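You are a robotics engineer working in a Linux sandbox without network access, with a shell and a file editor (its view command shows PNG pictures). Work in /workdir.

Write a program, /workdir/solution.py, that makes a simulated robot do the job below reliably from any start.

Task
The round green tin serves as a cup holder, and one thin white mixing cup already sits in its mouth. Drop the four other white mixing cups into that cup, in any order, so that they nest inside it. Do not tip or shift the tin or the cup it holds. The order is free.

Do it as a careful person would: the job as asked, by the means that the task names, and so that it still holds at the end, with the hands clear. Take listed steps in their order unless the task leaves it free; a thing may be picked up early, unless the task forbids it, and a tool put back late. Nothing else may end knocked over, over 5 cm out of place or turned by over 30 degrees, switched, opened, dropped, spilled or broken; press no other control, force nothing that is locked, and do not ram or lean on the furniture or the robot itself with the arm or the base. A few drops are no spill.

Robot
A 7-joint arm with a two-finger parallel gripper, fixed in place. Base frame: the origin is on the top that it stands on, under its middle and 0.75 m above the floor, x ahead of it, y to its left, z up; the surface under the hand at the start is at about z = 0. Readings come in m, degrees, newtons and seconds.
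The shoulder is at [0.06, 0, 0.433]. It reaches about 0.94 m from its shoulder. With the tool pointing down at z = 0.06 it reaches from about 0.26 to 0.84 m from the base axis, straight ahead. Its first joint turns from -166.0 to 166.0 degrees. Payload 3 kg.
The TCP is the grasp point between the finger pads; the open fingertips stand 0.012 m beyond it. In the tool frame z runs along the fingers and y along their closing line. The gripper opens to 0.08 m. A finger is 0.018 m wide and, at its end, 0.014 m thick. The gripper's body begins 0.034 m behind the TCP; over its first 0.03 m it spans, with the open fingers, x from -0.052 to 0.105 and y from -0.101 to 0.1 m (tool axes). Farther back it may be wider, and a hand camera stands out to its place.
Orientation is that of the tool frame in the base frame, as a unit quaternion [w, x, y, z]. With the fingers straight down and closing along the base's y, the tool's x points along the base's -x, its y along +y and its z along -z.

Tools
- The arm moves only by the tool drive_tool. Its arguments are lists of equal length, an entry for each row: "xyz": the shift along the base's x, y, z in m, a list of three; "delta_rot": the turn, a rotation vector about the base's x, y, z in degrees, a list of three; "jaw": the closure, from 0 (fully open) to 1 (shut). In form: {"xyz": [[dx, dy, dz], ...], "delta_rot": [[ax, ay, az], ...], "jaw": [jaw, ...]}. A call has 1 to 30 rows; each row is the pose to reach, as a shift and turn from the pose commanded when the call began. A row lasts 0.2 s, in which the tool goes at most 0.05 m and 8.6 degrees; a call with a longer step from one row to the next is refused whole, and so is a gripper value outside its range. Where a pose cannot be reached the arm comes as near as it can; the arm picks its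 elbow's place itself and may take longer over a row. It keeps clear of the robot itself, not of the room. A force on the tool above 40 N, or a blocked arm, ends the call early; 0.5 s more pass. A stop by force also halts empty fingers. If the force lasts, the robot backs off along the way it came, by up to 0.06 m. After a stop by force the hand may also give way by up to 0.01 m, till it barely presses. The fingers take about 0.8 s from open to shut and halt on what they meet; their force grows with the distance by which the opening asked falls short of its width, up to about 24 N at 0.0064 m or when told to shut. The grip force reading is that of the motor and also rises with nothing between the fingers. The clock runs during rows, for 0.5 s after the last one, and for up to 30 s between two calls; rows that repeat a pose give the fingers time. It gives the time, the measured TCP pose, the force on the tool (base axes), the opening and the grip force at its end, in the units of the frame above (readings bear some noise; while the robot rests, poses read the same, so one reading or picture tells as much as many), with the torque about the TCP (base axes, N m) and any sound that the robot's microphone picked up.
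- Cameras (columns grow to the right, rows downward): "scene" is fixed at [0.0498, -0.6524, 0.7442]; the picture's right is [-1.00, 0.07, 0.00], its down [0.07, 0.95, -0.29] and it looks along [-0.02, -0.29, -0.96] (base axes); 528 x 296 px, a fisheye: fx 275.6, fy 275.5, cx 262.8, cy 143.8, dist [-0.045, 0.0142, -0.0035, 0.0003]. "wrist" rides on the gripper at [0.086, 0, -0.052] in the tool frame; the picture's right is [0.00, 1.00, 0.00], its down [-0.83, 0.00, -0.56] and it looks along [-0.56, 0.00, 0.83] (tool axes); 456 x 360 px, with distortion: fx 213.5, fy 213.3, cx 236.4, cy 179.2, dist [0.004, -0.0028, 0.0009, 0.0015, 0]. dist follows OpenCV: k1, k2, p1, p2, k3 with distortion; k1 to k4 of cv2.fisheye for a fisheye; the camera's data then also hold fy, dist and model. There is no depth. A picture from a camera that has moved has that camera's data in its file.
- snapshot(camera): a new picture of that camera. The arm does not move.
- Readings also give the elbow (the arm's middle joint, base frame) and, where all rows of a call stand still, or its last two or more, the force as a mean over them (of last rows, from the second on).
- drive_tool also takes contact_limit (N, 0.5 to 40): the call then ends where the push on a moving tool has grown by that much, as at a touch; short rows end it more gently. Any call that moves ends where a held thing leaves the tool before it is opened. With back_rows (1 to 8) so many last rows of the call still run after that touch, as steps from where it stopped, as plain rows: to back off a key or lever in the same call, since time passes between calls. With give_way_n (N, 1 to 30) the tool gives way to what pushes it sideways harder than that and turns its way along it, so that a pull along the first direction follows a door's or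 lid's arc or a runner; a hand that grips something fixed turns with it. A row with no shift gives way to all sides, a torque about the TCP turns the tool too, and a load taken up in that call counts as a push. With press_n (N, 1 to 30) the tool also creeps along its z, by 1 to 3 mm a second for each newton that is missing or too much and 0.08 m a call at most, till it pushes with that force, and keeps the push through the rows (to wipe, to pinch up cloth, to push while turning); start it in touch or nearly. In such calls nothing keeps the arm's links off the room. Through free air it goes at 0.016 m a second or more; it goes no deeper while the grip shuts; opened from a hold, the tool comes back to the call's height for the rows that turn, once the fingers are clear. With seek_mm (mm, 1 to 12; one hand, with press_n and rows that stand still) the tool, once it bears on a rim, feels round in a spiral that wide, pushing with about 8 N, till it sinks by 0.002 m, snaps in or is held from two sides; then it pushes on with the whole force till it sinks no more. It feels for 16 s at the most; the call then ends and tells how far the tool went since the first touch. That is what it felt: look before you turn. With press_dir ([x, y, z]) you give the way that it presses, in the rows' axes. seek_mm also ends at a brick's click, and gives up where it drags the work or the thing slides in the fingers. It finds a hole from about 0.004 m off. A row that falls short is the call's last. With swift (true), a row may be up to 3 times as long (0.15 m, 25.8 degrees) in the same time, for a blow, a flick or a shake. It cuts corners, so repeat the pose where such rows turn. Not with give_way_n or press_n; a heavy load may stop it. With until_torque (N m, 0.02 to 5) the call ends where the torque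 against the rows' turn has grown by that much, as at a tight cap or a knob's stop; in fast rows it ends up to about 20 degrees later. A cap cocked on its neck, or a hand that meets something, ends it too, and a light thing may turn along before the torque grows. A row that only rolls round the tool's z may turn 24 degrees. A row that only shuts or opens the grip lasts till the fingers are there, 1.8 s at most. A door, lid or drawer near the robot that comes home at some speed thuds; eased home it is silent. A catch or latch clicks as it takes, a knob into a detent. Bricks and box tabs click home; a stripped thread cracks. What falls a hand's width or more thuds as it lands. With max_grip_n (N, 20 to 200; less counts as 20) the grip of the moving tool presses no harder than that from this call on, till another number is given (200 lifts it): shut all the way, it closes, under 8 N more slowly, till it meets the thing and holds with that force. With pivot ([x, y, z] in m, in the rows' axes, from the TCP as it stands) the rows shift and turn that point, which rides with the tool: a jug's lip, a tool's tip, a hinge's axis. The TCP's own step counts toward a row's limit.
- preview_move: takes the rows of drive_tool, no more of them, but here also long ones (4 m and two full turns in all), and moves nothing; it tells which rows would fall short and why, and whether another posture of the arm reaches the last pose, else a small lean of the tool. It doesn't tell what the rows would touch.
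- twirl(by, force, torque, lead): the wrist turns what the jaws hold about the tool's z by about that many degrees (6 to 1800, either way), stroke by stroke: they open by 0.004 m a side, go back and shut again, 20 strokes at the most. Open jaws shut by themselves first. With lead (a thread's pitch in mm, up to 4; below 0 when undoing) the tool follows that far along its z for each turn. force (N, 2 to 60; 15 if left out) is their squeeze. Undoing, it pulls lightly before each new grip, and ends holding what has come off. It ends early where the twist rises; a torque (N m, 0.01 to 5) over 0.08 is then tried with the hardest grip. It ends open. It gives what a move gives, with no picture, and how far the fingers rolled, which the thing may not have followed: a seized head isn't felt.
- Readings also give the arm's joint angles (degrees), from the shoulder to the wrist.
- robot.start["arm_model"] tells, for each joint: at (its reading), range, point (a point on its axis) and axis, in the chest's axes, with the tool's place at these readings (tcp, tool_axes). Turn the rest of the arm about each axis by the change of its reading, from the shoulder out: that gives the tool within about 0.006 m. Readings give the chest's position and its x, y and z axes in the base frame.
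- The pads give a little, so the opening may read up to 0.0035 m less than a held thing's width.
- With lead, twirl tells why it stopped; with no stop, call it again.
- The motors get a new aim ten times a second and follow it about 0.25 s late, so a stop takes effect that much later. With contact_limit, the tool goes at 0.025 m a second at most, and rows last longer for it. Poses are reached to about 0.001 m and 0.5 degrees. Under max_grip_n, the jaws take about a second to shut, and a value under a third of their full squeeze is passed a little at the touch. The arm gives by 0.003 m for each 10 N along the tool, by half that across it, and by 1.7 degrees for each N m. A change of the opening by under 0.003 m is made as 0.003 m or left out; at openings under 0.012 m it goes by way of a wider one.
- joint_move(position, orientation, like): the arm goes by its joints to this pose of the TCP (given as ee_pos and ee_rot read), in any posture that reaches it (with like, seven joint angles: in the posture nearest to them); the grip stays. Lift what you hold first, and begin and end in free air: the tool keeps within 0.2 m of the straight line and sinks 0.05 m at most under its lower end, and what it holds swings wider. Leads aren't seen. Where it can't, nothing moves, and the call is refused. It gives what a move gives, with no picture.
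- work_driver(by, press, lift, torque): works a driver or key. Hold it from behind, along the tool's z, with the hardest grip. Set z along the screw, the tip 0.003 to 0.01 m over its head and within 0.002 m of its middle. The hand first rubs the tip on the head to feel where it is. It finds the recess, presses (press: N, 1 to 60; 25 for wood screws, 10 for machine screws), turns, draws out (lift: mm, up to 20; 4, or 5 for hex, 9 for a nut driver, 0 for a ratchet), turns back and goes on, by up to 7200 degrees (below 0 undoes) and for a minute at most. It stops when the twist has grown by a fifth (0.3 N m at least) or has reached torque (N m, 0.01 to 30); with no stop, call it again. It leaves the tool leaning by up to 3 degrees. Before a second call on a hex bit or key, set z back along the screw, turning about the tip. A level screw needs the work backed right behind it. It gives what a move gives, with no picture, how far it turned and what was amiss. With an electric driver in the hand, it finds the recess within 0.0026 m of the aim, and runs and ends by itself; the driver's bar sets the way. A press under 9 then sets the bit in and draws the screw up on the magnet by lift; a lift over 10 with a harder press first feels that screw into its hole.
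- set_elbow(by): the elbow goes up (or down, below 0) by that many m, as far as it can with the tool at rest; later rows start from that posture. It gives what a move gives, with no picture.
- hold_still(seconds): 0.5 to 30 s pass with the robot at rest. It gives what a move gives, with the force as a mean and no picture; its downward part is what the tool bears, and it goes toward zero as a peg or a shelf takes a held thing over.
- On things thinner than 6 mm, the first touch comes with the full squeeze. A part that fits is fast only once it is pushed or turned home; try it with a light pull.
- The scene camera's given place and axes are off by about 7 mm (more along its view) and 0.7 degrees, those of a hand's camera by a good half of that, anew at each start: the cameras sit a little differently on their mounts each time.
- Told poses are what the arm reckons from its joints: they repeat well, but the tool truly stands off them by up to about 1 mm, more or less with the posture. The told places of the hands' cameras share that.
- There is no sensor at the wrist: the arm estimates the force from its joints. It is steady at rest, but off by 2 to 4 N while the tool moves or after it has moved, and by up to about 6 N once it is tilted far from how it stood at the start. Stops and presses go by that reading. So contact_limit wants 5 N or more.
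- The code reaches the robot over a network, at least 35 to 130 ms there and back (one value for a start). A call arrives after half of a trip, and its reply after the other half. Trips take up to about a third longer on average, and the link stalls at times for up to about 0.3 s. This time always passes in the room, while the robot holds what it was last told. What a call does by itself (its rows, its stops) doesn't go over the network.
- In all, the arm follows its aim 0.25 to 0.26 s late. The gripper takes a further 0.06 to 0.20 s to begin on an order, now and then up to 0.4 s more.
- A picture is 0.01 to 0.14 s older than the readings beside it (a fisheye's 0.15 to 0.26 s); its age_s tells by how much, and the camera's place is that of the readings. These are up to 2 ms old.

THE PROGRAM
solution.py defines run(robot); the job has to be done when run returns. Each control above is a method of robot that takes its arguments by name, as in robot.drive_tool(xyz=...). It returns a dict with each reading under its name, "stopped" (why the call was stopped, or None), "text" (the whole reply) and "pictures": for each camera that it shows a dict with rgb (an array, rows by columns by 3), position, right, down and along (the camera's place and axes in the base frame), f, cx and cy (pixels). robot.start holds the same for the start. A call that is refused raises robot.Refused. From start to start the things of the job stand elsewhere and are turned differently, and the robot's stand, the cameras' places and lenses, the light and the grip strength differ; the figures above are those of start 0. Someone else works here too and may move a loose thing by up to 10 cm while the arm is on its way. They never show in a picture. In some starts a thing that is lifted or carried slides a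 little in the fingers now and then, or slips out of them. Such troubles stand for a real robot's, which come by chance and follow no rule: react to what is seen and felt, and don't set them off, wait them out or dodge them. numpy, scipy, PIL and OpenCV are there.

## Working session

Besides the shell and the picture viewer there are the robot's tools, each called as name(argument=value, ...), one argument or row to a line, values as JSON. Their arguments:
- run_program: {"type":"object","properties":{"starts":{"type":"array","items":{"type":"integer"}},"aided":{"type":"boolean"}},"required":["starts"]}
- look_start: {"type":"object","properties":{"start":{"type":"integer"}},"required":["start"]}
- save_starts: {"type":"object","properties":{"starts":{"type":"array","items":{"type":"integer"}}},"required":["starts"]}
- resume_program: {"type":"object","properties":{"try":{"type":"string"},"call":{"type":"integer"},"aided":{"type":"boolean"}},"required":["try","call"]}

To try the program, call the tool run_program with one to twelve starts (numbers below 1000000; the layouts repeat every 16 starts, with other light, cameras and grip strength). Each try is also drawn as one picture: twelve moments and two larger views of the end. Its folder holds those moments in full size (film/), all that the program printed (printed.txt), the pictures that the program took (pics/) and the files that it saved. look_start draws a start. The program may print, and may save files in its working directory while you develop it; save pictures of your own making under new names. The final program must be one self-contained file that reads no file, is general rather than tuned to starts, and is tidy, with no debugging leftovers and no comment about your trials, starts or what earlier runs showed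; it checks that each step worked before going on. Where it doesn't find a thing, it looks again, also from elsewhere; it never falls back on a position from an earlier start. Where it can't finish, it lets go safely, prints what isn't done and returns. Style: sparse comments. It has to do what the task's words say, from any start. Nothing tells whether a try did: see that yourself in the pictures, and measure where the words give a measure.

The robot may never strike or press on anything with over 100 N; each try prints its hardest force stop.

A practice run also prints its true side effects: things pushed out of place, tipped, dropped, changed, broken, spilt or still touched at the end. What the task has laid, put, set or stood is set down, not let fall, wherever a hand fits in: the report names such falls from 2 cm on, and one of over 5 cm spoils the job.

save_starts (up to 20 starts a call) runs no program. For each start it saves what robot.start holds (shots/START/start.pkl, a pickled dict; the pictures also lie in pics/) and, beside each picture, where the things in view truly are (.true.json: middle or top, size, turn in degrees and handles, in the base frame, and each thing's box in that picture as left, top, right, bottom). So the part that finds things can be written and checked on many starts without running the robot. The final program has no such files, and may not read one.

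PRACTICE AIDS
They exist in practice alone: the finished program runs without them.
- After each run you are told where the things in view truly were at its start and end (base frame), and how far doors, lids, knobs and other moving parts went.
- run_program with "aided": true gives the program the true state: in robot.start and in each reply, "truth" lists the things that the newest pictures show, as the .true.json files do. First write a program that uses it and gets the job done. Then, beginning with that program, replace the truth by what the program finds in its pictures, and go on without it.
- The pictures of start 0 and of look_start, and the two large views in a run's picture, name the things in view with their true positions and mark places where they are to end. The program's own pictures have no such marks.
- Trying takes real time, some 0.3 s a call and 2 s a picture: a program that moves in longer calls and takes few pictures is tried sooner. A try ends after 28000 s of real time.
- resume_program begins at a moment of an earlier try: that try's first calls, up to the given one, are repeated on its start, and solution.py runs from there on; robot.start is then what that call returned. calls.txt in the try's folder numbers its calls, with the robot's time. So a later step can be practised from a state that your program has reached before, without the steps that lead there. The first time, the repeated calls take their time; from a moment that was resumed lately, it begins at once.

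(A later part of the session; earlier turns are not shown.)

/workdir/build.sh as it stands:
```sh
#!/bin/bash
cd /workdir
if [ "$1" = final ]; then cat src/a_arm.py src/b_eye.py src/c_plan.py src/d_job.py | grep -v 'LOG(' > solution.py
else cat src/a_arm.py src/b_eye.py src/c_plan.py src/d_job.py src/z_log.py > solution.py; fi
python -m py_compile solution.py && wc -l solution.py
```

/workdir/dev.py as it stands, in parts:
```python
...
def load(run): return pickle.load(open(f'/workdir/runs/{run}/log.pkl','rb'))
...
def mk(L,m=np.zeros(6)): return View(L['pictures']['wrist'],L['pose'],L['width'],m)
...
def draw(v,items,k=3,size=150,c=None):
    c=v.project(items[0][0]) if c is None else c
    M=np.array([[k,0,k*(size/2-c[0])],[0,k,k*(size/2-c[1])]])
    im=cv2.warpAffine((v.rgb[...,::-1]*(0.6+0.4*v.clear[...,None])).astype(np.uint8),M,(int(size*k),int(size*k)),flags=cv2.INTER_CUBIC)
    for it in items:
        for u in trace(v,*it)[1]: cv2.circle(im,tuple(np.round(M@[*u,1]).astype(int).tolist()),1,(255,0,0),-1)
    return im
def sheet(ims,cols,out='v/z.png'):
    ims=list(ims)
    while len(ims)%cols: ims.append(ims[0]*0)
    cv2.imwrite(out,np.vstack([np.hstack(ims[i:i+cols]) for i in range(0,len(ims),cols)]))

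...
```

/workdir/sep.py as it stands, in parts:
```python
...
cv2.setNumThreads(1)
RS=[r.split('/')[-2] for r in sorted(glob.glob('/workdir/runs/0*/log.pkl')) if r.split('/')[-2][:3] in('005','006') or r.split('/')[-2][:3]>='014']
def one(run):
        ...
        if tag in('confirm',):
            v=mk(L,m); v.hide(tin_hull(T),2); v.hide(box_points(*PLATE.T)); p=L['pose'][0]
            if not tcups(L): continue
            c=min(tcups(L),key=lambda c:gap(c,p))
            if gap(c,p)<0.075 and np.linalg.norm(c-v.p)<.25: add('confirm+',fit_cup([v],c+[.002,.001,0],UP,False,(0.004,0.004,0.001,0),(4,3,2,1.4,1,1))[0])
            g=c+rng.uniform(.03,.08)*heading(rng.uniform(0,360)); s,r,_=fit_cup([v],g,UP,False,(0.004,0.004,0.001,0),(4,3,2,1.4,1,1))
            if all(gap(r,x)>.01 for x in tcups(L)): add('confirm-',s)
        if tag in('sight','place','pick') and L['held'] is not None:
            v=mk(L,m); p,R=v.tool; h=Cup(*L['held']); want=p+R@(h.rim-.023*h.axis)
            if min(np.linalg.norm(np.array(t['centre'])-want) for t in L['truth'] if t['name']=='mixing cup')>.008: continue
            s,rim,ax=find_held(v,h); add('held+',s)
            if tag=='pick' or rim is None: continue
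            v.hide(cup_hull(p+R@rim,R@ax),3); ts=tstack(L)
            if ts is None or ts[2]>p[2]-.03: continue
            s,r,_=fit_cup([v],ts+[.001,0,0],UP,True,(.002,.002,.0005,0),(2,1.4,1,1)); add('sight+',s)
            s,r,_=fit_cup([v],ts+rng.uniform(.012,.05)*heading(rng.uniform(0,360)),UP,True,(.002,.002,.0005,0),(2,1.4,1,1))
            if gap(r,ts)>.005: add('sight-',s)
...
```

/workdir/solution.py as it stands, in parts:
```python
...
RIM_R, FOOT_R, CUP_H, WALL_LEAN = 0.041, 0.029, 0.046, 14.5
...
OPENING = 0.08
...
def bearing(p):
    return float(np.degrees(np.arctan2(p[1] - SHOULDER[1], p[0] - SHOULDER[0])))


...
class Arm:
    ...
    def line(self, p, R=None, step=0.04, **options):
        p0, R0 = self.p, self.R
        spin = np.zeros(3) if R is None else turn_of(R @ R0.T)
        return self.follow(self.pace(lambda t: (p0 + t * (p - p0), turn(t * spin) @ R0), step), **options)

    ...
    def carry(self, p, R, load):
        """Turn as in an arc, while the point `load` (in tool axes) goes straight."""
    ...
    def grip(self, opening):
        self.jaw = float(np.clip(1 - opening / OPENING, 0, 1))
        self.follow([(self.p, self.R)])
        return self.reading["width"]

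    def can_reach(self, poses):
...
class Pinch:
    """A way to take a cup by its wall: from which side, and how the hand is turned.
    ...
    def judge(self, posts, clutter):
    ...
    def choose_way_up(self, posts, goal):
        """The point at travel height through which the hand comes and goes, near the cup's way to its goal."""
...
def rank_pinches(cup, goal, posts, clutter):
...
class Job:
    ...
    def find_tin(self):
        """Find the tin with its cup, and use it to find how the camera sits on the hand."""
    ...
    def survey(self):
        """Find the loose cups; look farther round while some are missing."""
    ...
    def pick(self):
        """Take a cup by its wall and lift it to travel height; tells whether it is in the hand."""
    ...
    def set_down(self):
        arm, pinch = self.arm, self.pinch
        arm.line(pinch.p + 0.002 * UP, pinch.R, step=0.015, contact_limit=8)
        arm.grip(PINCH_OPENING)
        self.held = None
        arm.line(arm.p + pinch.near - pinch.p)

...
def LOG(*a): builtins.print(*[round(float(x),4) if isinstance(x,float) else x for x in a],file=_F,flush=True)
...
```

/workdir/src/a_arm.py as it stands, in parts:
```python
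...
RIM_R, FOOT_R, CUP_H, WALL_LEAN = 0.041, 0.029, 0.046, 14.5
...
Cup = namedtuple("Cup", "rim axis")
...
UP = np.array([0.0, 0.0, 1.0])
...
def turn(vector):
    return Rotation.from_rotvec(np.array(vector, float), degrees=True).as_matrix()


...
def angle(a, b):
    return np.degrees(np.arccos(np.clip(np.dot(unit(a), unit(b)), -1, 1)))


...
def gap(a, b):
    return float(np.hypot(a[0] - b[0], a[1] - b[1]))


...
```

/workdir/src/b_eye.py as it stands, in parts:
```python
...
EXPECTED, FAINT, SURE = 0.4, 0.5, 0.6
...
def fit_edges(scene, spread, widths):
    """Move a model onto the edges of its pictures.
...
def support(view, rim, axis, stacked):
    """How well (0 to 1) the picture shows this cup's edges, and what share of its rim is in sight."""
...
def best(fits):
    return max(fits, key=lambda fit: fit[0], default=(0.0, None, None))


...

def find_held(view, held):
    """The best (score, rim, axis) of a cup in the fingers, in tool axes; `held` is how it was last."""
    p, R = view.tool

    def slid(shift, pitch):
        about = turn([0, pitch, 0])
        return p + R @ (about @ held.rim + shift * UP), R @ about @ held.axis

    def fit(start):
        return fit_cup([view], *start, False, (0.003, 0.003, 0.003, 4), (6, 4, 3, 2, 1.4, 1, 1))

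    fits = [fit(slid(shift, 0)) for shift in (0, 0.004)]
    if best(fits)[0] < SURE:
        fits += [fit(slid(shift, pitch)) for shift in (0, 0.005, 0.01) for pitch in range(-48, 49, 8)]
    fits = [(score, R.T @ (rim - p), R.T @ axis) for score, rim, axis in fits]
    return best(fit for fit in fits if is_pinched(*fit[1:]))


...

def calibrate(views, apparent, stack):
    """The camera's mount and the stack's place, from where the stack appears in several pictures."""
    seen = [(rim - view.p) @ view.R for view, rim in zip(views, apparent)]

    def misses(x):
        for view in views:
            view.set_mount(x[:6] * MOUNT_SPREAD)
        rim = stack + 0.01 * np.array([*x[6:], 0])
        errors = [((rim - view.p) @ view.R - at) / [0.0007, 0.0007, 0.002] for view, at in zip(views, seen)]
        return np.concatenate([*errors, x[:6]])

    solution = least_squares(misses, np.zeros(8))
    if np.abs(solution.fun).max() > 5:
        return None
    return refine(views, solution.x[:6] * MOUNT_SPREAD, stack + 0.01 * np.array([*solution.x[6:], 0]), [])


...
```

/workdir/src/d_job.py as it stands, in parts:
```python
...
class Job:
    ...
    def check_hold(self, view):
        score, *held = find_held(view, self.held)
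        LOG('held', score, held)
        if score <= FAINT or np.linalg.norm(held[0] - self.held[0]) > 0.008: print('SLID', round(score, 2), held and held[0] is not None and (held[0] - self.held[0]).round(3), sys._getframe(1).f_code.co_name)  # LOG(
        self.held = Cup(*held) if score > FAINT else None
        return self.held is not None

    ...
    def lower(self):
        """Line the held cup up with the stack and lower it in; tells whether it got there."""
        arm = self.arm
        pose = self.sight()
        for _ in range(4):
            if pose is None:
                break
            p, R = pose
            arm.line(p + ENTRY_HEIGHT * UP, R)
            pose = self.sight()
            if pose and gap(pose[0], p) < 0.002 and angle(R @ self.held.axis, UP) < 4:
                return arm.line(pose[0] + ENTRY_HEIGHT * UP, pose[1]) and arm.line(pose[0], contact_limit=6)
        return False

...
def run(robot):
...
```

run_program(
  starts=[141,174,164,153,128,176,38],
  aided=true,
)

```text
start 141: the program ran to its end; ended at 205 s after 117 calls; force stops 0; side effects: none; picture: runs/019_start141/film.png
truly, at the start (base frame, m): mixing cup middle [0.328, -0.419, 0.023], turned -161.0 degrees; cup top [0.297, -0.269, 0.1], turned -45.0 degrees; mixing cup middle [0.112, -0.201, 0.023], turned 148.0 degrees; mixing cup middle [0.457, -0.377, 0.023], turned -150.0 degrees; mixing cup middle [0.695, -0.532, 0.023], turned 1.0 degrees; fume fan switch middle [0.457, 0.003, 0.143], turned to -22.0 degrees (shut -22.0, open 22.0); mixing cup middle [0.297, -0.269, 0.117], turned -45.0 degrees; tea tin middle [0.297, -0.269, 0.06], turned -45.0 degrees; circuit board jig middle [0.47, -0.166, 0.007], turned -45.0 degrees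; fume fan rotor middle [0.459, 0.006, 0.07], turned to -0.0 degrees (shut 0.0, open 360.0); soldering iron middle [0.588, -0.211, 0.033], turned -45.0 degrees; fume fan middle [0.46, 0.007, 0.065], turned -25.0 degrees; solder reel middle [0.525, -0.087, 0.013], turned -45.0 degrees; small gear middle [0.357, -0.081, 0.008], turned -45.0 degrees; soldering station switch middle [0.654, -0.05, 0.077], turned to -22.0 degrees (shut -22.0, open 22.0); soldering iron rest middle [0.601, -0.198, 0.021], turned 135.0 degrees
truly, at the end (base frame, m): mixing cup middle [0.297, -0.268, 0.123], turned -167.0 degrees; cup top [0.297, -0.269, 0.1], turned -45.0 degrees; mixing cup middle [0.297, -0.268, 0.131], turned 144.0 degrees; mixing cup middle [0.297, -0.268, 0.139], turned -166.0 degrees; mixing cup middle [0.297, -0.268, 0.147], turned 56.0 degrees; mixing cup middle [0.297, -0.269, 0.118], turned -45.0 degrees; tea tin middle [0.297, -0.269, 0.06], turned -45.0 degrees; small gear middle [0.357, -0.081, 0.008], turned -45.0 degrees; circuit board jig middle [0.47, -0.166, 0.007], turned -45.0 degrees; large gear middle [0.318, -0.035, 0.008], turned -45.0 degrees
truly, parts that move: fume fan switch turns from -22 (shut) to 22 (open) degrees: -22 at the start, -22 to -22 on the way, -22 at the end; fume fan rotor turns from 0 (shut) to 360 (open) degrees: -0 at the start, -0 to -0 on the way, -0 at the end; soldering station switch turns from -22 (shut) to 22 (open) degrees: -22 at the start, -22 to -22 on the way, -22 at the end; ultrasonic bath start button slides from 0 (shut) to 2 (open) mm: -0 at the start, -0 to -0 on the way, -0 at the end; tweezers leg turns from 0 (shut) to 6 (open) degrees: -0 at the start, -0 to -0 on the way, -0 at the end; charger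 mode switch turns from -22 (shut) to 22 (open) degrees: -22 at the start, -22 to -22 on the way, -22 at the end; charger start button slides from 0 (shut) to 2 (open) mm: -0 at the start, -0 to -0 on the way, -0 at the end; servo tester dial turns from 0 (shut) to 140 (open) degrees: 0 at the start, 0 to 0 on the way, 0 at the end
Done: all four cups are nested in the tin's cup.

start 174: the program ran to its end; ended at 206 s after 118 calls; force stops 0; side effects: none; picture: runs/019_start174/film.png
truly, at the start (base frame, m): mixing cup middle [0.07, -0.681, 0.023], turned 118.0 degrees; cup top [0.02, -0.45, 0.1], turned -90.0 degrees; mixing cup middle [0.082, -0.201, 0.023], turned 71.0 degrees; mixing cup middle [0.068, -0.558, 0.023], turned -15.0 degrees; mixing cup middle [0.112, -0.863, 0.023], turned -70.0 degrees; fume fan switch middle [0.325, -0.372, 0.143], turned to -22.0 degrees (shut -22.0, open 22.0); fume fan rotor middle [0.329, -0.371, 0.07], turned to -0.0 degrees (shut 0.0, open 360.0); fume fan middle [0.33, -0.37, 0.065], turned -70.0 degrees; ultrasonic bath lid middle [0.33, -0.14, 0.146], turned -90.0 degrees; soldering heat dial middle [0.434, -0.502, 0.075], turned to 0.0 degrees (shut 0.0, open 140.0); soldering station switch middle [0.427, -0.548, 0.077], turned to -22.0 degrees (shut -22.0, open 22.0); solder reel middle [0.31, -0.483, 0.013], turned -90.0 degrees; ultrasonic bath start button middle [0.257, -0.202, 0.047], slid to -0.0 (shut 0.0, open 0.002); small gear middle [0.195, -0.36, 0.008], turned -90.0 degrees; mixing cup middle [0.02, -0.45, 0.117], turned -90.0 degrees; large gear middle [0.2, -0.3, 0.008], turned -90.0 degrees
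truly, at the end (base frame, m): mixing cup middle [0.02, -0.449, 0.131], turned 98.0 degrees; cup top [0.02, -0.45, 0.1], turned -90.0 degrees; mixing cup middle [0.02, -0.449, 0.139], turned -40.0 degrees; mixing cup middle [0.02, -0.45, 0.123], turned -61.0 degrees; mixing cup middle [0.02, -0.449, 0.147], turned -141.0 degrees; mixing cup middle [0.02, -0.45, 0.118], turned -90.0 degrees; tea tin middle [0.02, -0.45, 0.06], turned -90.0 degrees; fume fan switch middle [0.325, -0.372, 0.143], turned to -22.0 degrees (shut -22.0, open 22.0); small gear middle [0.195, -0.36, 0.008], turned -90.0 degrees; large gear middle [0.2, -0.3, 0.008], turned -90.0 degrees; sponge middle [0.185, -0.2, 0.016]; ultrasonic bath start button middle [0.257, -0.202, 0.047], slid to -0.0 (shut 0.0, open 0.002); fume fan rotor middle [0.329, -0.371, 0.07], turned to -0.0 degrees (shut 0.0, open 360.0); ultrasonic bath lid middle [0.33, -0.14, 0.146], turned -90.0 degrees; circuit board jig middle [0.215, -0.5, 0.007], turned -90.0 degrees
truly, parts that move: fume fan switch turns from -22 (shut) to 22 (open) degrees: -22 at the start, -22 to -22 on the way, -22 at the end; fume fan rotor turns from 0 (shut) to 360 (open) degrees: -0 at the start, -0 to -0 on the way, -0 at the end; soldering heat dial turns from 0 (shut) to 140 (open) degrees: 0 at the start, 0 to 0 on the way, 0 at the end; soldering station switch turns from -22 (shut) to 22 (open) degrees: -22 at the start, -22 to -22 on the way, -22 at the end; ultrasonic bath start button slides from 0 (shut) to 2 (open) mm: -0 at the start, -0 to -0 on the way, -0 at the end; tweezers leg turns from 0 (shut) to 6 (open) degrees: -0 at the start, -0 to -0 on the way, -0 at the end; charger mode switch turns from -22 (shut) to 22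 (open) degrees: -22 at the start, -22 to -22 on the way, -22 at the end; charger start button slides from 0 (shut) to 2 (open) mm: -0 at the start, -0 to -0 on the way, -0 at the end
Done: all four cups are nested in the tin's cup.

start 164: the program ran to its end; ended at 198 s after 116 calls; force stops 0; side effects: none; picture: runs/019_start164/film.png
truly, at the start (base frame, m): mixing cup middle [0.718, -0.041, 0.023], turned 115.0 degrees; cup top [0.45, 0.02, 0.1], turned 0.0 degrees; mixing cup middle [0.379, 0.117, 0.023], turned 87.0 degrees; mixing cup middle [0.594, 0.089, 0.023], turned -119.0 degrees; mixing cup middle [0.872, 0.015, 0.023], turned 104.0 degrees; mixing cup middle [0.45, 0.02, 0.117], turned 0.0 degrees; tea tin middle [0.45, 0.02, 0.06], turned 0.0 degrees
truly, at the end (base frame, m): mixing cup middle [0.45, 0.02, 0.142], turned 106.0 degrees; cup top [0.45, 0.02, 0.1], turned 0.0 degrees; mixing cup middle [0.45, 0.02, 0.126], turned 137.0 degrees; mixing cup middle [0.45, 0.02, 0.134], turned 155.0 degrees; mixing cup middle [0.45, 0.02, 0.148], turned 47.0 degrees; mixing cup middle [0.45, 0.02, 0.118], turned 0.0 degrees; tea tin middle [0.45, 0.02, 0.06], turned 0.0 degrees; small gear middle [0.36, 0.195, 0.008], turned 0.0 degrees; large gear middle [0.3, 0.2, 0.008], turned 0.0 degrees; circuit board jig middle [0.5, 0.215, 0.007], turned 0.0 degrees; sponge middle [0.2, 0.185, 0.016]; fume fan rotor middle [0.37, 0.329, 0.07], turned to -0.0 degrees (shut 0.0, open 360.0)
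truly, parts that move: fume fan rotor turns from 0 (shut) to 360 (open) degrees: -0 at the start, -0 to -0 on the way, -0 at the end; fume fan switch turns from -22 (shut) to 22 (open) degrees: -22 at the start, -22 to -22 on the way, -22 at the end; ultrasonic bath start button slides from 0 (shut) to 2 (open) mm: -0 at the start, -0 to -0 on the way, -0 at the end; tweezers leg turns from 0 (shut) to 6 (open) degrees: -0 at the start, -0 to -0 on the way, -0 at the end; charger mode switch turns from -22 (shut) to 22 (open) degrees: -22 at the start, -22 to -22 on the way, -22 at the end; charger start button slides from 0 (shut) to 2 (open) mm: -0 at the start, -0 to -0 on the way, -0 at the end; servo tester dial turns from 0 (shut) to 140 (open) degrees: 0 at the start, 0 to 0 on the way, 0 at the end; soldering heat dial turns from 0 (shut) to 140 (open) degrees: 0 at the start, 0 to 0 on the way, 0 at the end
Done: all four cups are nested in the tin's cup.

start 153: the program ran to its end; ended at 230 s after 131 calls; force stops 0; side effects: none; picture: runs/019_start153/film.png
truly, at the start (base frame, m): mixing cup middle [0.588, -0.039, 0.023], turned 103.0 degrees; cup top [0.45, 0.02, 0.1], turned 0.0 degrees; mixing cup middle [0.341, 0.0, 0.023], turned -124.0 degrees; mixing cup middle [0.496, 0.12, 0.023], turned -12.0 degrees; mixing cup middle [0.764, 0.083, 0.023], turned 102.0 degrees; mixing cup middle [0.45, 0.02, 0.117], turned 0.0 degrees; tea tin middle [0.45, 0.02, 0.06], turned 0.0 degrees
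truly, at the end (base frame, m): mixing cup middle [0.45, 0.02, 0.139], turned 95.0 degrees; cup top [0.45, 0.02, 0.1], turned 0.0 degrees; mixing cup middle [0.45, 0.02, 0.126], turned -129.0 degrees; mixing cup middle [0.45, 0.02, 0.131], turned -101.0 degrees; mixing cup middle [0.45, 0.02, 0.145], turned 124.0 degrees; mixing cup middle [0.45, 0.02, 0.118], turned 0.0 degrees; tea tin middle [0.45, 0.02, 0.06], turned 0.0 degrees; small gear middle [0.36, 0.195, 0.008], turned 0.0 degrees; large gear middle [0.3, 0.2, 0.008], turned 0.0 degrees; circuit board jig middle [0.5, 0.215, 0.007], turned 0.0 degrees; sponge middle [0.2, 0.185, 0.016]; fume fan rotor middle [0.37, 0.329, 0.07], turned to -0.0 degrees (shut 0.0, open 360.0)
truly, parts that move: tweezers leg turns from 0 (shut) to 6 (open) degrees: -0 at the start, -0 to -0 on the way, -0 at the end; fume fan switch turns from -22 (shut) to 22 (open) degrees: -22 at the start, -22 to -22 on the way, -22 at the end; fume fan rotor turns from 0 (shut) to 360 (open) degrees: -0 at the start, -0 to -0 on the way, -0 at the end; ultrasonic bath start button slides from 0 (shut) to 2 (open) mm: -0 at the start, -0 to -0 on the way, -0 at the end; servo tester dial turns from 0 (shut) to 140 (open) degrees: 0 at the start, 0 to 0 on the way, 0 at the end; servo tester switch turns from -22 (shut) to 22 (open) degrees: -22 at the start, -22 to -22 on the way, -22 at the end; charger mode switch turns from -22 (shut) to 22 (open) degrees: -22 at the start, -22 to -22 on the way, -22 at the end; charger start button slides from 0 (shut) to 2 (open) mm: -0 at the start, -0 to -0 on the way, -0 at the end
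RETRY 130.1
Done: all four cups are nested in the tin's cup.

start 128: the program ran to its end; ended at 232 s after 133 calls; force stops 0; side effects: none; picture: runs/019_start128/film.png
truly, at the start (base frame, m): mixing cup middle [0.125, -0.485, 0.023], turned -83.0 degrees; cup top [0.02, -0.45, 0.1], turned -90.0 degrees; mixing cup middle [0.042, -0.214, 0.023], turned -168.0 degrees; mixing cup middle [0.07, -0.644, 0.023], turned 56.0 degrees; mixing cup middle [0.086, -0.798, 0.023], turned -86.0 degrees; mixing cup middle [0.02, -0.45, 0.117], turned -90.0 degrees; tea tin middle [0.02, -0.45, 0.06], turned -90.0 degrees
truly, at the end (base frame, m): mixing cup middle [0.02, -0.45, 0.126], turned -138.0 degrees; cup top [0.02, -0.45, 0.1], turned -90.0 degrees; mixing cup middle [0.02, -0.45, 0.131], turned 162.0 degrees; mixing cup middle [0.02, -0.45, 0.137], turned 41.0 degrees; mixing cup middle [0.02, -0.45, 0.142], turned -139.0 degrees; mixing cup middle [0.02, -0.45, 0.118], turned -90.0 degrees; tea tin middle [0.02, -0.45, 0.06], turned -90.0 degrees; fume fan switch middle [0.325, -0.372, 0.143], turned to -22.0 degrees (shut -22.0, open 22.0); small gear middle [0.195, -0.36, 0.008], turned -90.0 degrees; large gear middle [0.2, -0.3, 0.008], turned -90.0 degrees; sponge middle [0.185, -0.2, 0.016]; ultrasonic bath start button middle [0.257, -0.202, 0.047], slid to -0.0 (shut 0.0, open 0.002); fume fan rotor middle [0.329, -0.371, 0.07], turned to -0.0 degrees (shut 0.0, open 360.0); ultrasonic bath lid middle [0.33, -0.14, 0.146], turned -90.0 degrees; circuit board jig middle [0.215, -0.5, 0.007], turned -90.0 degrees
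truly, parts that move: fume fan switch turns from -22 (shut) to 22 (open) degrees: -22 at the start, -22 to -22 on the way, -22 at the end; ultrasonic bath start button slides from 0 (shut) to 2 (open) mm: -0 at the start, -0 to -0 on the way, -0 at the end; fume fan rotor turns from 0 (shut) to 360 (open) degrees: -0 at the start, -0 to -0 on the way, -0 at the end; charger mode switch turns from -22 (shut) to 22 (open) degrees: -22 at the start, -22 to -22 on the way, -22 at the end; charger start button slides from 0 (shut) to 2 (open) mm: -0 at the start, -0 to -0 on the way, -0 at the end; servo tester dial turns from 0 (shut) to 140 (open) degrees: 0 at the start, 0 to 0 on the way, 0 at the end; charger current dial turns from 0 (shut) to 100 (open) degrees: 0 at the start, 0 to 0 on the way, 0 at the end; tweezers leg turns from 0 (shut) to 6 (open) degrees: -0 at the start, -0 to -0 on the way, -0 at the end
RETRY 94.8
Done: all four cups are nested in the tin's cup.

start 176: the program ran to its end; ended at 243 s after 142 calls; force stops 0; side effects: none; picture: runs/019_start176/film.png
truly, at the start (base frame, m): mixing cup middle [0.125, -0.485, 0.023], turned -83.0 degrees; cup top [0.02, -0.45, 0.1], turned -90.0 degrees; mixing cup middle [0.042, -0.214, 0.023], turned -168.0 degrees; mixing cup middle [0.07, -0.644, 0.023], turned 56.0 degrees; mixing cup middle [0.086, -0.798, 0.023], turned -86.0 degrees; mixing cup middle [0.02, -0.45, 0.117], turned -90.0 degrees; tea tin middle [0.02, -0.45, 0.06], turned -90.0 degrees
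truly, at the end (base frame, m): mixing cup middle [0.02, -0.45, 0.123], turned -118.0 degrees; cup top [0.02, -0.45, 0.1], turned -90.0 degrees; mixing cup middle [0.02, -0.449, 0.137], turned 133.0 degrees; mixing cup middle [0.02, -0.45, 0.129], turned 33.0 degrees; mixing cup middle [0.02, -0.45, 0.142], turned -139.0 degrees; mixing cup middle [0.02, -0.45, 0.118], turned -90.0 degrees; tea tin middle [0.02, -0.45, 0.06], turned -90.0 degrees; fume fan switch middle [0.325, -0.372, 0.143], turned to -22.0 degrees (shut -22.0, open 22.0); small gear middle [0.195, -0.36, 0.008], turned -90.0 degrees; large gear middle [0.2, -0.3, 0.008], turned -90.0 degrees; sponge middle [0.185, -0.2, 0.016]; ultrasonic bath start button middle [0.257, -0.202, 0.047], slid to -0.0 (shut 0.0, open 0.002); fume fan rotor middle [0.329, -0.37, 0.07], turned to -0.0 degrees (shut 0.0, open 360.0); ultrasonic bath lid middle [0.33, -0.14, 0.146], turned -90.0 degrees; circuit board jig middle [0.215, -0.5, 0.007], turned -90.0 degrees
truly, parts that move: fume fan switch turns from -22 (shut) to 22 (open) degrees: -22 at the start, -22 to -22 on the way, -22 at the end; fume fan rotor turns from 0 (shut) to 360 (open) degrees: -0 at the start, -0 to -0 on the way, -0 at the end; ultrasonic bath start button slides from 0 (shut) to 2 (open) mm: -0 at the start, -0 to -0 on the way, -0 at the end; tweezers leg turns from 0 (shut) to 6 (open) degrees: -0 at the start, -0 to -0 on the way, -0 at the end; charger mode switch turns from -22 (shut) to 22 (open) degrees: -22 at the start, -22 to -22 on the way, -22 at the end; charger start button slides from 0 (shut) to 2 (open) mm: -0 at the start, -0 to -0 on the way, -0 at the end; servo tester dial turns from 0 (shut) to 140 (open) degrees: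 0 at the start, 0 to 0 on the way, 0 at the end; soldering heat dial turns from 0 (shut) to 140 (open) degrees: 0 at the start, 0 to 0 on the way, 0 at the end
SLID 0.23 [0.007 0.002 0.002] place
RETRY 146.7
Done: all four cups are nested in the tin's cup.

start 38: the program ran to its end; ended at 222 s after 124 calls; force stops 0; side effects: none; picture: runs/019_start38/film.png
truly, at the start (base frame, m): mixing cup middle [0.605, -0.043, 0.023], turned 10.0 degrees; cup top [0.45, 0.02, 0.1], turned 0.0 degrees; mixing cup middle [0.213, -0.036, 0.023], turned 172.0 degrees; mixing cup middle [0.57, 0.095, 0.023], turned 53.0 degrees; mixing cup middle [0.873, -0.018, 0.023], turned -81.0 degrees; mixing cup middle [0.45, 0.02, 0.117], turned 0.0 degrees; fume fan rotor middle [0.37, 0.329, 0.07], turned to -0.0 degrees (shut 0.0, open 360.0); soldering iron middle [0.615, 0.266, 0.033], turned 0.0 degrees; circuit board jig middle [0.5, 0.215, 0.007], turned 0.0 degrees; soldering station switch middle [0.548, 0.427, 0.077], turned to -22.0 degrees (shut -22.0, open 22.0); soldering heat dial middle [0.502, 0.434, 0.075], turned to 0.0 degrees (shut 0.0, open 140.0); fume fan middle [0.37, 0.33, 0.065], turned 20.0 degrees; solder reel middle [0.483, 0.31, 0.013], turned 0.0 degrees; tea tin middle [0.45, 0.02, 0.06], turned 0.0 degrees; soldering iron rest middle [0.615, 0.285, 0.021], turned -180.0 degrees; small gear middle [0.36, 0.195, 0.008], turned 0.0 degrees
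truly, at the end (base frame, m): mixing cup middle [0.45, 0.02, 0.129], turned 3.0 degrees; cup top [0.45, 0.02, 0.1], turned 0.0 degrees; mixing cup middle [0.45, 0.02, 0.134], turned 156.0 degrees; mixing cup middle [0.45, 0.02, 0.123], turned 0.0 degrees; mixing cup middle [0.451, 0.02, 0.142], turned -134.0 degrees; mixing cup middle [0.45, 0.02, 0.118], turned 0.0 degrees; tea tin middle [0.45, 0.02, 0.06], turned 0.0 degrees; small gear middle [0.36, 0.195, 0.008], turned 0.0 degrees; large gear middle [0.3, 0.2, 0.008], turned 0.0 degrees; circuit board jig middle [0.5, 0.215, 0.007], turned 0.0 degrees; sponge middle [0.2, 0.185, 0.016]; fume fan rotor middle [0.37, 0.329, 0.07], turned to -0.0 degrees (shut 0.0, open 360.0)
truly, parts that move: fume fan rotor turns from 0 (shut) to 360 (open) degrees: -0 at the start, -0 to -0 on the way, -0 at the end; soldering station switch turns from -22 (shut) to 22 (open) degrees: -22 at the start, -22 to -22 on the way, -22 at the end; soldering heat dial turns from 0 (shut) to 140 (open) degrees: 0 at the start, 0 to 0 on the way, 0 at the end; fume fan switch turns from -22 (shut) to 22 (open) degrees: -22 at the start, -22 to -22 on the way, -22 at the end; ultrasonic bath start button slides from 0 (shut) to 2 (open) mm: -0 at the start, -0 to -0 on the way, -0 at the end; tweezers leg turns from 0 (shut) to 6 (open) degrees: -0 at the start, -0 to -0 on the way, -0 at the end; charger mode switch turns from -22 (shut) to 22 (open) degrees: -22 at the start, -22 to -22 on the way, -22 at the end; servo tester dial turns from 0 (shut) to 140 (open) degrees: 0 at the start, 0 to 0 on the way, 0 at the end
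RETRY 90.0
SLID 0.0 False sight
Done: all four cups are nested in the tin's cup.
```

```bash
cd /workdir && grep -n -B7 -A9 '^held 0.0' runs/019_start38/log.txt | cut -c1-250; echo; grep -n -B6 -A12 '^held 0.2' runs/019_start176/log.txt | cut -c1-250
```

```text
121-drive [ 0.2404 -0.0639  0.0517] [ 67. -12.  21.] err [-0.3 -0.2  1. ] 0.1 F [-1.3, 2.1, 2.5] w 0.0006  [ -6  30 -13 166 -38   8 -28] 160.6
122-drive [ 0.2405 -0.0637  0.0632] [ 67. -12.  21.] err [-0.2 -0.   0.5] 0.2 F [0.0, 1.2, 2.7] w 0.0006  [ -7  27 -12 167 -37  10 -28] 161.7
123-PIC 28 pick [([0.45, 0.02, 0.129], 0), ([0.208, -0.036, 0.037], 4), ([0.45, 0.02, 0.123], 0), ([0.873, -0.018, 0.023], 0), ([0.45, 0.02, 0.118], 0)]
124-held 0.5846 [array([-0.0028,  0.0422,  0.0176]), array([ 0.4157,  0.1981, -0.8877])]
125-drive [ 0.3025 -0.0617  0.2454] [ 62. -10.  22.] err [-0.1  0.6  0.4] 0.2 F [-0.3, 1.4, 1.0] w 0.0006  [-12 -17   2 167  -9  54 -50] 167.1
126-drive [ 0.4555 -0.0234  0.2558] [ 6.  9. 26.] err [-0.   0.1  0.8] 0.1 F [-0.7, 1.3, 2.6] w 0.0006  [-10   6   4 138   8  63 -14] 169.5
127-PIC 29 sight [([0.45, 0.02, 0.129], 0), ([0.449, 0.017, 0.228], 3), ([0.45, 0.02, 0.123], 0), ([0.873, -0.018, 0.023], 0), ([0.45, 0.02, 0.118], 0)]
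128:held 0.0 [None, None]
129-drive [ 0.4554 -0.0235  0.2558] [ 7.  9. 26.] err [-0.1  0.   0.8] 0.1 F [-0.8, 1.2, 2.6] w 0.0006  [-10   6   4 138   8  63 -14] 171.0
130-drive [0.4408 0.0195 0.2421] [10.  0. -0.] err [-0.4  0.4  1. ] 0.4 F [0.1, 0.6, 0.2] w 0.0794  [ -6  -6   9 160   2  26 -12] 172.8
131-PIC 30 measure_top [([0.45, 0.02, 0.129], 0), ([0.45, 0.02, 0.134], 0), ([0.45, 0.02, 0.123], 0), ([0.873, -0.018, 0.023], 0), ([0.45, 0.02, 0.118], 0)]
132-drive [ 0.4647 -0.0131  0.2833] [115.   0.   0.] err [-0.  -0.1  0.7] 0.3 F [-0.5, 0.0, 0.6] w 0.0794  [   2   -9   -4  154   -1   35 -114] 177.1
133-PIC 31 measure_top [([0.45, 0.02, 0.129], 0), ([0.45, 0.02, 0.134], 0), ([0.45, 0.02, 0.123], 0), ([0.873, -0.018, 0.023], 0), ([0.45, 0.02, 0.118], 0)]
134-measure (0.61915189862413, array([0.4504, 0.0206, 0.1576]), array([ 0.002 , -0.0073,  1.    ]))
135-rise 0.0057 0.4327 [ 0.0002 -0.0005  0.0057]
136-pinch [ 0.8751 -0.0177  0.046 ] (150, 1, 0, 0) 0.7283 0.0283 [0.8108 0.0021 0.245 ]
137-preview every row is in reach

105-PIC 23 pick [([0.02, -0.45, 0.123], 0), ([0.042, -0.211, 0.035], 1), ([0.02, -0.45, 0.129], 0), ([0.086, -0.798, 0.023], 0), ([0.02, -0.45, 0.118], 0)]
106-held 0.6783 [array([-0.003 ,  0.0389,  0.0161]), array([ 0.341 ,  0.2266, -0.9124])]
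107-drive [-0.0077 -0.2616  0.2449] [47. -4. 24.] err [ 0.1  0.2 -0.1] 0.1 F [0.4, 1.7, -1.9] w 0.0002  [-110  -13    8  163   -2   54  -44] 135.6
108-drive [-0.0139 -0.3165  0.2488] [35.  0. 23.] err [  7.7 129.5  -6.2] 26.5 F [-1.4, 0.8, -0.7] w 0.0 stopped in row 4: the held thing left the tool; the commanded pose is now the measured one [-110   -6    7  153    1   55  -36] 136.8
109-drive [-0.014  -0.3164  0.2487] [35.  0. 23.] err [-0.1  0.1 -0.1] 0.0 F [-1.4, 0.5, -0.3] w 0.0  [-110   -6    7  153    1   55  -36] 137.9
110-PIC 24 place [([0.02, -0.45, 0.123], 0), ([0.012, -0.271, 0.023], 0), ([0.02, -0.45, 0.129], 0), ([0.086, -0.798, 0.023], 0), ([0.02, -0.45, 0.118], 0)]
111:held 0.2333 [array([0.0038, 0.0405, 0.0185]), array([ 0.0979,  0.1349, -0.986 ])]
112-drive [ 0.0192 -0.4392  0.2418] [10.  0.  0.] err [0.  0.2 0.7] 0.3 F [-0.4, -0.8, -2.6] w 0.0799  [-105    2    9  149    0   29  -10] 142.3
113-PIC 25 measure_top [([0.02, -0.45, 0.123], 0), ([0.012, -0.271, 0.023], 0), ([0.02, -0.45, 0.129], 0), ([0.086, -0.798, 0.023], 0), ([0.02, -0.45, 0.118], 0)]
114-drive [-0.0161 -0.4579  0.2826] [114.   0.   0.] err [-0.1  0.2 -0. ] 0.3 F [0.6, -0.5, -1.9] w 0.0799  [-104    0    4  144    0   37 -115] 146.7
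115-PIC 26 measure_top [([0.02, -0.45, 0.123], 0), ([0.012, -0.271, 0.023], 0), ([0.02, -0.45, 0.129], 0), ([0.086, -0.798, 0.023], 0), ([0.02, -0.45, 0.118], 0)]
116-measure (0.6719443465685472, array([ 0.0199, -0.4479,  0.1521]), array([-0.0114, -0.0102,  0.9999]))
117-rise 0.0 0.8767 [-0.0001  0.0007  0.    ]
118-drive [-0.016  -0.4579  0.2826] [114.   0.   0.] err [ 0.   0.2 -0. ] 0.3 F [0.7, -0.5, -1.9] w 0.0799  [-104    0    4  144    0   37 -114] 148.0
119-drive [ 0.0302 -0.3287  0.3102] [ 0. -0. 25.] err [-0.4 -0.   0.2] 0.1 F [0.4, -1.1, -0.6] w 0.0799  [-111  -12   16  149    3   68   -3] 152.7
120-PIC 27 survey [([0.02, -0.45, 0.123], 0), ([0.012, -0.271, 0.023], 0), ([0.02, -0.45, 0.129], 0), ([0.086, -0.798, 0.023], 0), ([0.02, -0.45, 0.118], 0)]
121-drive [ 0.0178 -0.4784  0.3198] [ 0. -0. 12.] err [ 0.5 -0.3 -0.2] 0.1 F [-0.1, -0.6, 0.3] w 0.0799  [-108    4   14  130   -1   59    1] 154.6
122-PIC 28 survey [([0.02, -0.45, 0.123], 0), ([0.012, -0.271, 0.023], 0), ([0.02, -0.45, 0.129], 0), ([0.086, -0.798, 0.023], 0), ([0.02, -0.45, 0.118], 0)]
123-drive [ 0.0015 -0.6575  0.2598] [-0. -0. -0.] err [ 0.2 -0.1 -0.2] 0.2 F [0.5, -0.7, -0.5] w 0.0799  [-110   32   16  101  -12   48    7] 156.7
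```

```bash
cd /workdir && python - <<'EOF'
from dev import *
import dev
log=load('019_start38'); ims=[]
for i in (28,29):
    L=log[i]; v=mk(L,L['mount']); p,R=v.tool; h=Cup(*L['held'])
    print(h,[ (R.T@(np.array(t['centre'])-p)).round(4) for t in L['truth'] if t['name']=='mixing cup' and np.linalg.norm(t['centre']-p)<.07], h.rim-.023*h.axis)
    ip=dev.is_pinched; dev.is_pinched=lambda *a:True
    s,rim,ax=find_held(v,h); dev.is_pinched=ip
    pad=0.006*UP-rim; depth=-pad@ax; radius=np.linalg.norm(pad+depth*ax)
    print(s,rim,ax,rim-.023*ax,'depth',depth,radius-(RIM_R-0.002-0.25*depth))
    ims.append(draw(v,[(p+R@rim,R@ax,False)],2,260))
sheet(ims,2)
EOF
```

```text
Cup(rim=array([-0.0050001 ,  0.03775776,  0.01373766]), axis=array([ 0.33112599,  0.25038   , -0.90976119])) [array([-0.0092,  0.0346,  0.0351])] [-0.012616    0.03199902  0.03466217]
0.5845693403260473 [-0.0027815   0.0422001   0.01764303] [ 0.41573106  0.19809029 -0.88765304] [-0.01234331  0.03764402  0.03805905] depth -0.0031318921301608568 0.003970154103520536
Cup(rim=array([-0.0027815 ,  0.0422001 ,  0.01764303]), axis=array([ 0.41573106,  0.19809029, -0.88765304])) [array([-0.0094,  0.0342,  0.0345])] [-0.01234331  0.03764402  0.03805905]
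0.622560736881988 [-0.00098935  0.04323574  0.01642986] [ 0.40482543  0.22161634 -0.88713165] [-0.01030034  0.03813857  0.03683389] depth -7.142650286643623e-05 0.005469051333556706
```

View /workdir/v/z.png

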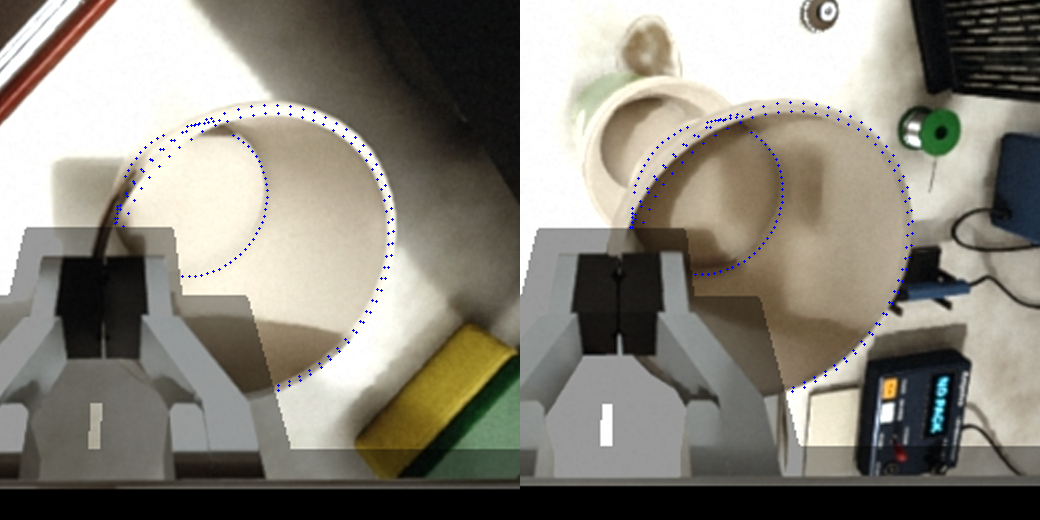

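```bash
cd /workdir && cat > hv.py <<'EOF'
import os; os.environ['OMP_NUM_THREADS']='1'; os.environ['OPENBLAS_NUM_THREADS']='1'
import dev,sys
from dev import *
from multiprocessing import Pool
cv2.setNumThreads(1)
RS=[r.split('/')[-2] for r in sorted(glob.glob('/workdir/runs/0*/log.pkl')) if r.split('/')[-2][:3]>='014']
PAD=0.006*UP
def seat(h,pitch,shift):
    about=turn([0,pitch,0]); return Cup(PAD+about@(h.rim-PAD)+shift*UP,about@h.axis)
def constrained(view,h,sp):
    p,R=view.tool
    def fit(start):
        def moved(x):
            about=turn(x[3:]); return p+R@(PAD+about@(start.rim-PAD)+x[:3]),R@about@start.axis
        rim,axis=moved(fit_edges(lambda x:[(view,*moved(x),False)],sp,(6,4,3,2,1.4,1,1)))
        return support(view,rim,axis,False)[0],R.T@(rim-p),R.T@axis
    return best(fit(seat(h,a,s)) for a in (-5,0,5) for s in (0,0.003))
M={'cur':None,'nom':None}
for a in sys.argv[1:]: M[a]=eval(a)
def one(run):
    log=load(run); out=[]; nom=None
    for i,L in enumerate(log):
        if L['tag']=='pick': nom=Cup(*L['held'])
        if L['tag']!='sight': continue
        v=mk(L,L['mount']); p,R=v.tool; want=p+R@(nom.rim-.023*nom.axis)
        t=min([t for t in L['truth'] if t['name']=='mixing cup'],key=lambda t:np.linalg.norm(np.array(t['centre'])-want))
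        if np.linalg.norm(t['centre']-want)>.012: continue
        row={'id':(run[-3:],i)}
        for k,sp in M.items():
            s,rim,ax=find_held(v,Cup(*L['held'])) if k=='cur' else (1,*nom) if k=='nom' else constrained(v,nom,sp)
            if rim is None: continue
            e=p+R@(rim-.023*ax)-t['centre']; f=np.sign(nom.rim[1])
            row[k]=[*(1000*(R.T@e)*[1,f,1]),1000*np.hypot(*e[:2]),angle(R@ax,UP)-t['tilt'],s]
        out.append(row)
    return out
if __name__=='__main__':
    rows=sum(Pool(2).map(one,RS,1),[])
    np.set_printoptions(suppress=True,linewidth=200)
    for k in M:
        a=np.array([r[k] for r in rows if k in r]); ids=[r['id'] for r in rows if k in r]
        print(k,len(a),'\n   mean',a.mean(0).round(2),'sd',a.std(0).round(2),'xy95',np.percentile(a[:,3],95).round(1),'worst',[(ids[j],float(a[j,3].round(1))) for j in np.argsort(-a[:,3])[:3]],'minscore',a[:,5].min().round(2))
EOF
time python hv.py '(.001,.001,.002,2,4,2)' '(.0003,.0002,.0006,.5,1.5,.5)' '(.0001,.0001,.0003,.2,.7,.2)'
```

```text
cur 149 
   mean [ 1.79  0.08  0.49  2.36 -0.31  0.72] sd [1.28 1.24 0.8  1.   1.22 0.05] xy95 4.0 worst [(('t39', 24), 5.0), (('153', 18), 4.4), (('t34', 18), 4.4)] minscore 0.56
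nom 150 
   mean [-0.08 -0.47 -0.97  1.67  0.44  1.  ] sd [1.58 0.69 1.71 0.89 1.27 0.  ] xy95 3.5 worst [(('t33', 32), 5.3), (('t34', 18), 4.0), (('t32', 10), 3.9)] minscore 1.0
(.001,.001,.002,2,4,2) 150 
   mean [ 1.68  0.04  0.53  2.2  -0.38  0.72] sd [1.23 1.1  0.71 0.91 1.07 0.05] xy95 3.7 worst [(('153', 18), 4.3), (('128', 23), 4.0), (('153', 10), 3.9)] minscore 0.57
(.0003,.0002,.0006,.5,1.5,.5) 150 
   mean [ 0.67 -0.    0.99  1.45  0.21  0.68] sd [1.18 0.74 1.   0.71 1.32 0.08] xy95 2.7 worst [(('t37', 29), 3.6), (('153', 18), 3.5), (('t37', 30), 3.0)] minscore 0.46
(.0001,.0001,.0003,.2,.7,.2) 150 
   mean [ 0.16 -0.33  0.65  1.7   1.35  0.61] sd [1.78 0.68 1.49 0.94 2.16 0.1 ] xy95 3.4 worst [(('t32', 11), 5.4), (('t32', 10), 4.3), (('t38', 29), 4.1)] minscore 0.35
real	1m34.106s
user	2m55.011s
sys	0m2.161s
```

```bash
cd /workdir && sed -i "s/^M={'cur':None,'nom':None}/M={}/" hv.py && time python hv.py '(.0003,.0003,.001,.7,3,.5)' '(.0002,.0004,.001,1,3,.3)' '(.0005,.0004,.001,1,1.5,1)' '(.0003,.0003,.0006,.8,1,.8)'
```

```text
(.0003,.0003,.001,.7,3,.5) 150 
   mean [0.72 0.06 0.98 1.47 0.23 0.68] sd [1.12 0.8  0.94 0.7  1.34 0.08] xy95 2.7 worst [(('153', 18), 3.5), (('t37', 29), 3.4), (('176', 34), 2.9)] minscore 0.47
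(.0002,.0004,.001,1,3,.3) 150 
   mean [0.22 0.2  1.32 1.54 0.45 0.67] sd [1.31 0.87 1.16 0.72 1.45 0.09] xy95 2.7 worst [(('t33', 32), 3.2), (('t37', 29), 3.0), (('153', 18), 3.0)] minscore 0.44
(.0005,.0004,.001,1,1.5,1) 150 
   mean [ 1.31  0.    0.73  1.79 -0.23  0.71] sd [1.12 0.86 0.71 0.83 1.04 0.06] xy95 3.1 worst [(('153', 18), 4.0), (('t37', 29), 3.7), (('128', 11), 3.4)] minscore 0.52
(.0003,.0003,.0006,.8,1,.8) 150 
   mean [ 1.    0.02  0.85  1.61 -0.04  0.7 ] sd [1.14 0.82 0.92 0.77 1.16 0.07] xy95 2.9 worst [(('153', 18), 3.7), (('t37', 29), 3.6), (('176', 34), 3.4)] minscore 0.5
real	1m51.555s
user	3m27.795s
sys	0m1.835s
```

```bash
cd /workdir && python - <<'EOF'
s=open('src/b_eye.py').read()
a=s.index('def find_held'); b=s.index('def calibrate')
s=s[:a]+'''def find_held(view, seated):
    """The best (score, rim, axis) of a cup in the fingers, in tool axes.

    Its wall stays between the pads, but from where it was `seated` it may have slid and turned there.
    """
    p, R = view.tool
    pad = 0.006 * UP

    def fit(slide, pitch):
        def pose(x):
            about = turn(x[3:]) @ turn([0, pitch, 0])
            return p + R @ (pad + about @ (seated.rim - pad) + slide * UP + x[:3]), R @ about @ seated.axis

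        rim, axis = pose(fit_edges(lambda x: [(view, *pose(x), False)],
                                   (0.0004, 0.0003, 0.001, 0.8, 2, 0.8), (6, 4, 3, 2, 1.4, 1, 1)))
        return support(view, rim, axis, False)[0], R.T @ (rim - p), R.T @ axis

    fits = [fit(slide, pitch) for slide in (0, 0.003) for pitch in (-5, 0, 5)]
    if best(fits)[0] < SURE:
        fits += [fit(slide, pitch) for slide in (0, 0.004, 0.008) for pitch in range(-45, 46, 6)]
    return best(fits)


'''+s[b:]
open('src/b_eye.py','w').write(s)
s=open('src/d_job.py').read()
s=s.replace("find_held(view, self.held)","find_held(view, self.pinch.held)").replace("Cup(*held) if score > FAINT else None","Cup(*held) if score > EXPECTED else None").replace("if score <= FAINT or np.linalg.norm(held[0]","if score <= 0.45 or np.linalg.norm(held[0]").replace("gap(pose[0], p) < 0.002 and","gap(pose[0], p) < 0.0025 and")
open('src/d_job.py','w').write(s)
s=open('sep.py').read()
s=s.replace("h=Cup(*L['held']); want","h=Cup(*L['held']); nom=h if tag=='pick' else nom; want").replace("find_held(v,h)","find_held(v,nom)").replace("in('005','006') or ","in() or ")
open('sep.py','w').write(s)
EOF
./build.sh; time python sep.py
```

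```text
990 solution.py
calib+    57 med 0.71 5% 0.63 0.61:153 0.63:153 0.63:176 0.63:39 0.64:36 0.65:31 0.65:33
confirm+  157 med 0.74 5% 0.58 0.54:37 0.55:38 0.56:153 0.56:33 0.56:38 0.57:164 0.57:38
confirm-  162 med 0.15 5% 0.27 0.36:31 0.32:31 0.31:40 0.3:174 0.29:42 0.29:32 0.28:141
held+     227 med 0.71 5% 0.6 0.51:33 0.52:33 0.52:34 0.54:38 0.55:34 0.57:37 0.58:33
held-     36 med 0.24 5% 0.34 0.41:40 0.34:164 0.33:36 0.31:32 0.3:35 0.3:128 0.29:176
sight+    153 med 0.68 5% 0.56 0.5:39 0.53:153 0.53:39 0.54:164 0.55:34 0.55:39 0.55:39
sight-    153 med 0.14 5% 0.24 0.29:174 0.27:32 0.26:32 0.26:128 0.25:39 0.25:38 0.24:35
survey+   76 med 0.73 5% 0.61 0.54:176 0.56:153 0.6:33 0.61:38 0.62:128 0.62:39 0.63:32
survey-   19 med 0.4 5% 0.46 0.46:38 0.45:31 0.44:38 0.44:36 0.42:40 0.42:174 0.41:42
real	3m13.739s
user	5m50.088s
sys	0m10.610s
```

```bash
cd /workdir && grep -h '^rise' runs/01[3-9]*/log.txt | awk '{print $2}' | sort -n | awk '{a[NR]=$1} END{print NR,a[1],a[2],a[3],a[4],a[5],"...",a[NR-2],a[NR-1],a[NR]}'; grep -h '^pinch' runs/01[3-9]*/log.txt | sed 's/.*(\(.*\)).*/\1/' | awk -F, '{print $3,$4}' | sort | uniq -c; cat > src/e6.py <<'EOF'

_work=Job.work
def work(self):
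    global rank_pinches
    self.find_tin(); self.survey(); arm=self.arm
    b=round(bearing(self.stack)/10)
    target={-5:(0.114,-0.136),0:(0.155,-0.03),-1:(0.165,-0.09),-10:(0.04,-0.145),5:(0.175,0.2)}[b]
    near=min(self.cups,key=lambda c:gap(c,target)); posts=[self.stack]+[c for c in self.cups if c is not near]
    T=[p for p in rank_pinches(Cup(np.array([*target,CUP_H]),UP),self.stack,posts,self.clutter) if arm.can_reach([(p.top,p.R),(p.p,p.R)])][0]
    print('target',target,T.args,round(T.cost,1),round(T.room,4))
    P=[p for p in (Pinch(Cup(near,UP),s,T.args[1],T.args[2],0) for s in range(0,360,15)) if p.judge(posts,self.clutter)]
    P=min(P,key=lambda p:p.cost); P.choose_way_up(posts,self.stack)
    self.plan_pinch=lambda:P
    ok=self.pick(); del self.plan_pinch
    print('picked',ok,P.args)
    if ok:
        self.pinch=T; arm.carry(T.top,T.R,self.held.rim); arm.line(T.p+T.free+0.006*UP); arm.line(T.p+0.006*UP,step=0.015); self.set_down(); arm.line(T.top)
    arm.grip(OPENING); self.cups=[]; self.find_tin=lambda:None
    LOG('NOW'); _work(self)
Job.work=work
EOF
./build.sh && cat src/e6.py >> solution.py
```

```text
89 0.0 0.0051 0.0053 0.0053 0.0053 ... 0.0091 0.0092 0.0093
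      5  -20  0
      2  -20  7
     70  0  0
      3  0  14
      3  0  7
     13  20  0
      4  20  7
990 solution.py
```

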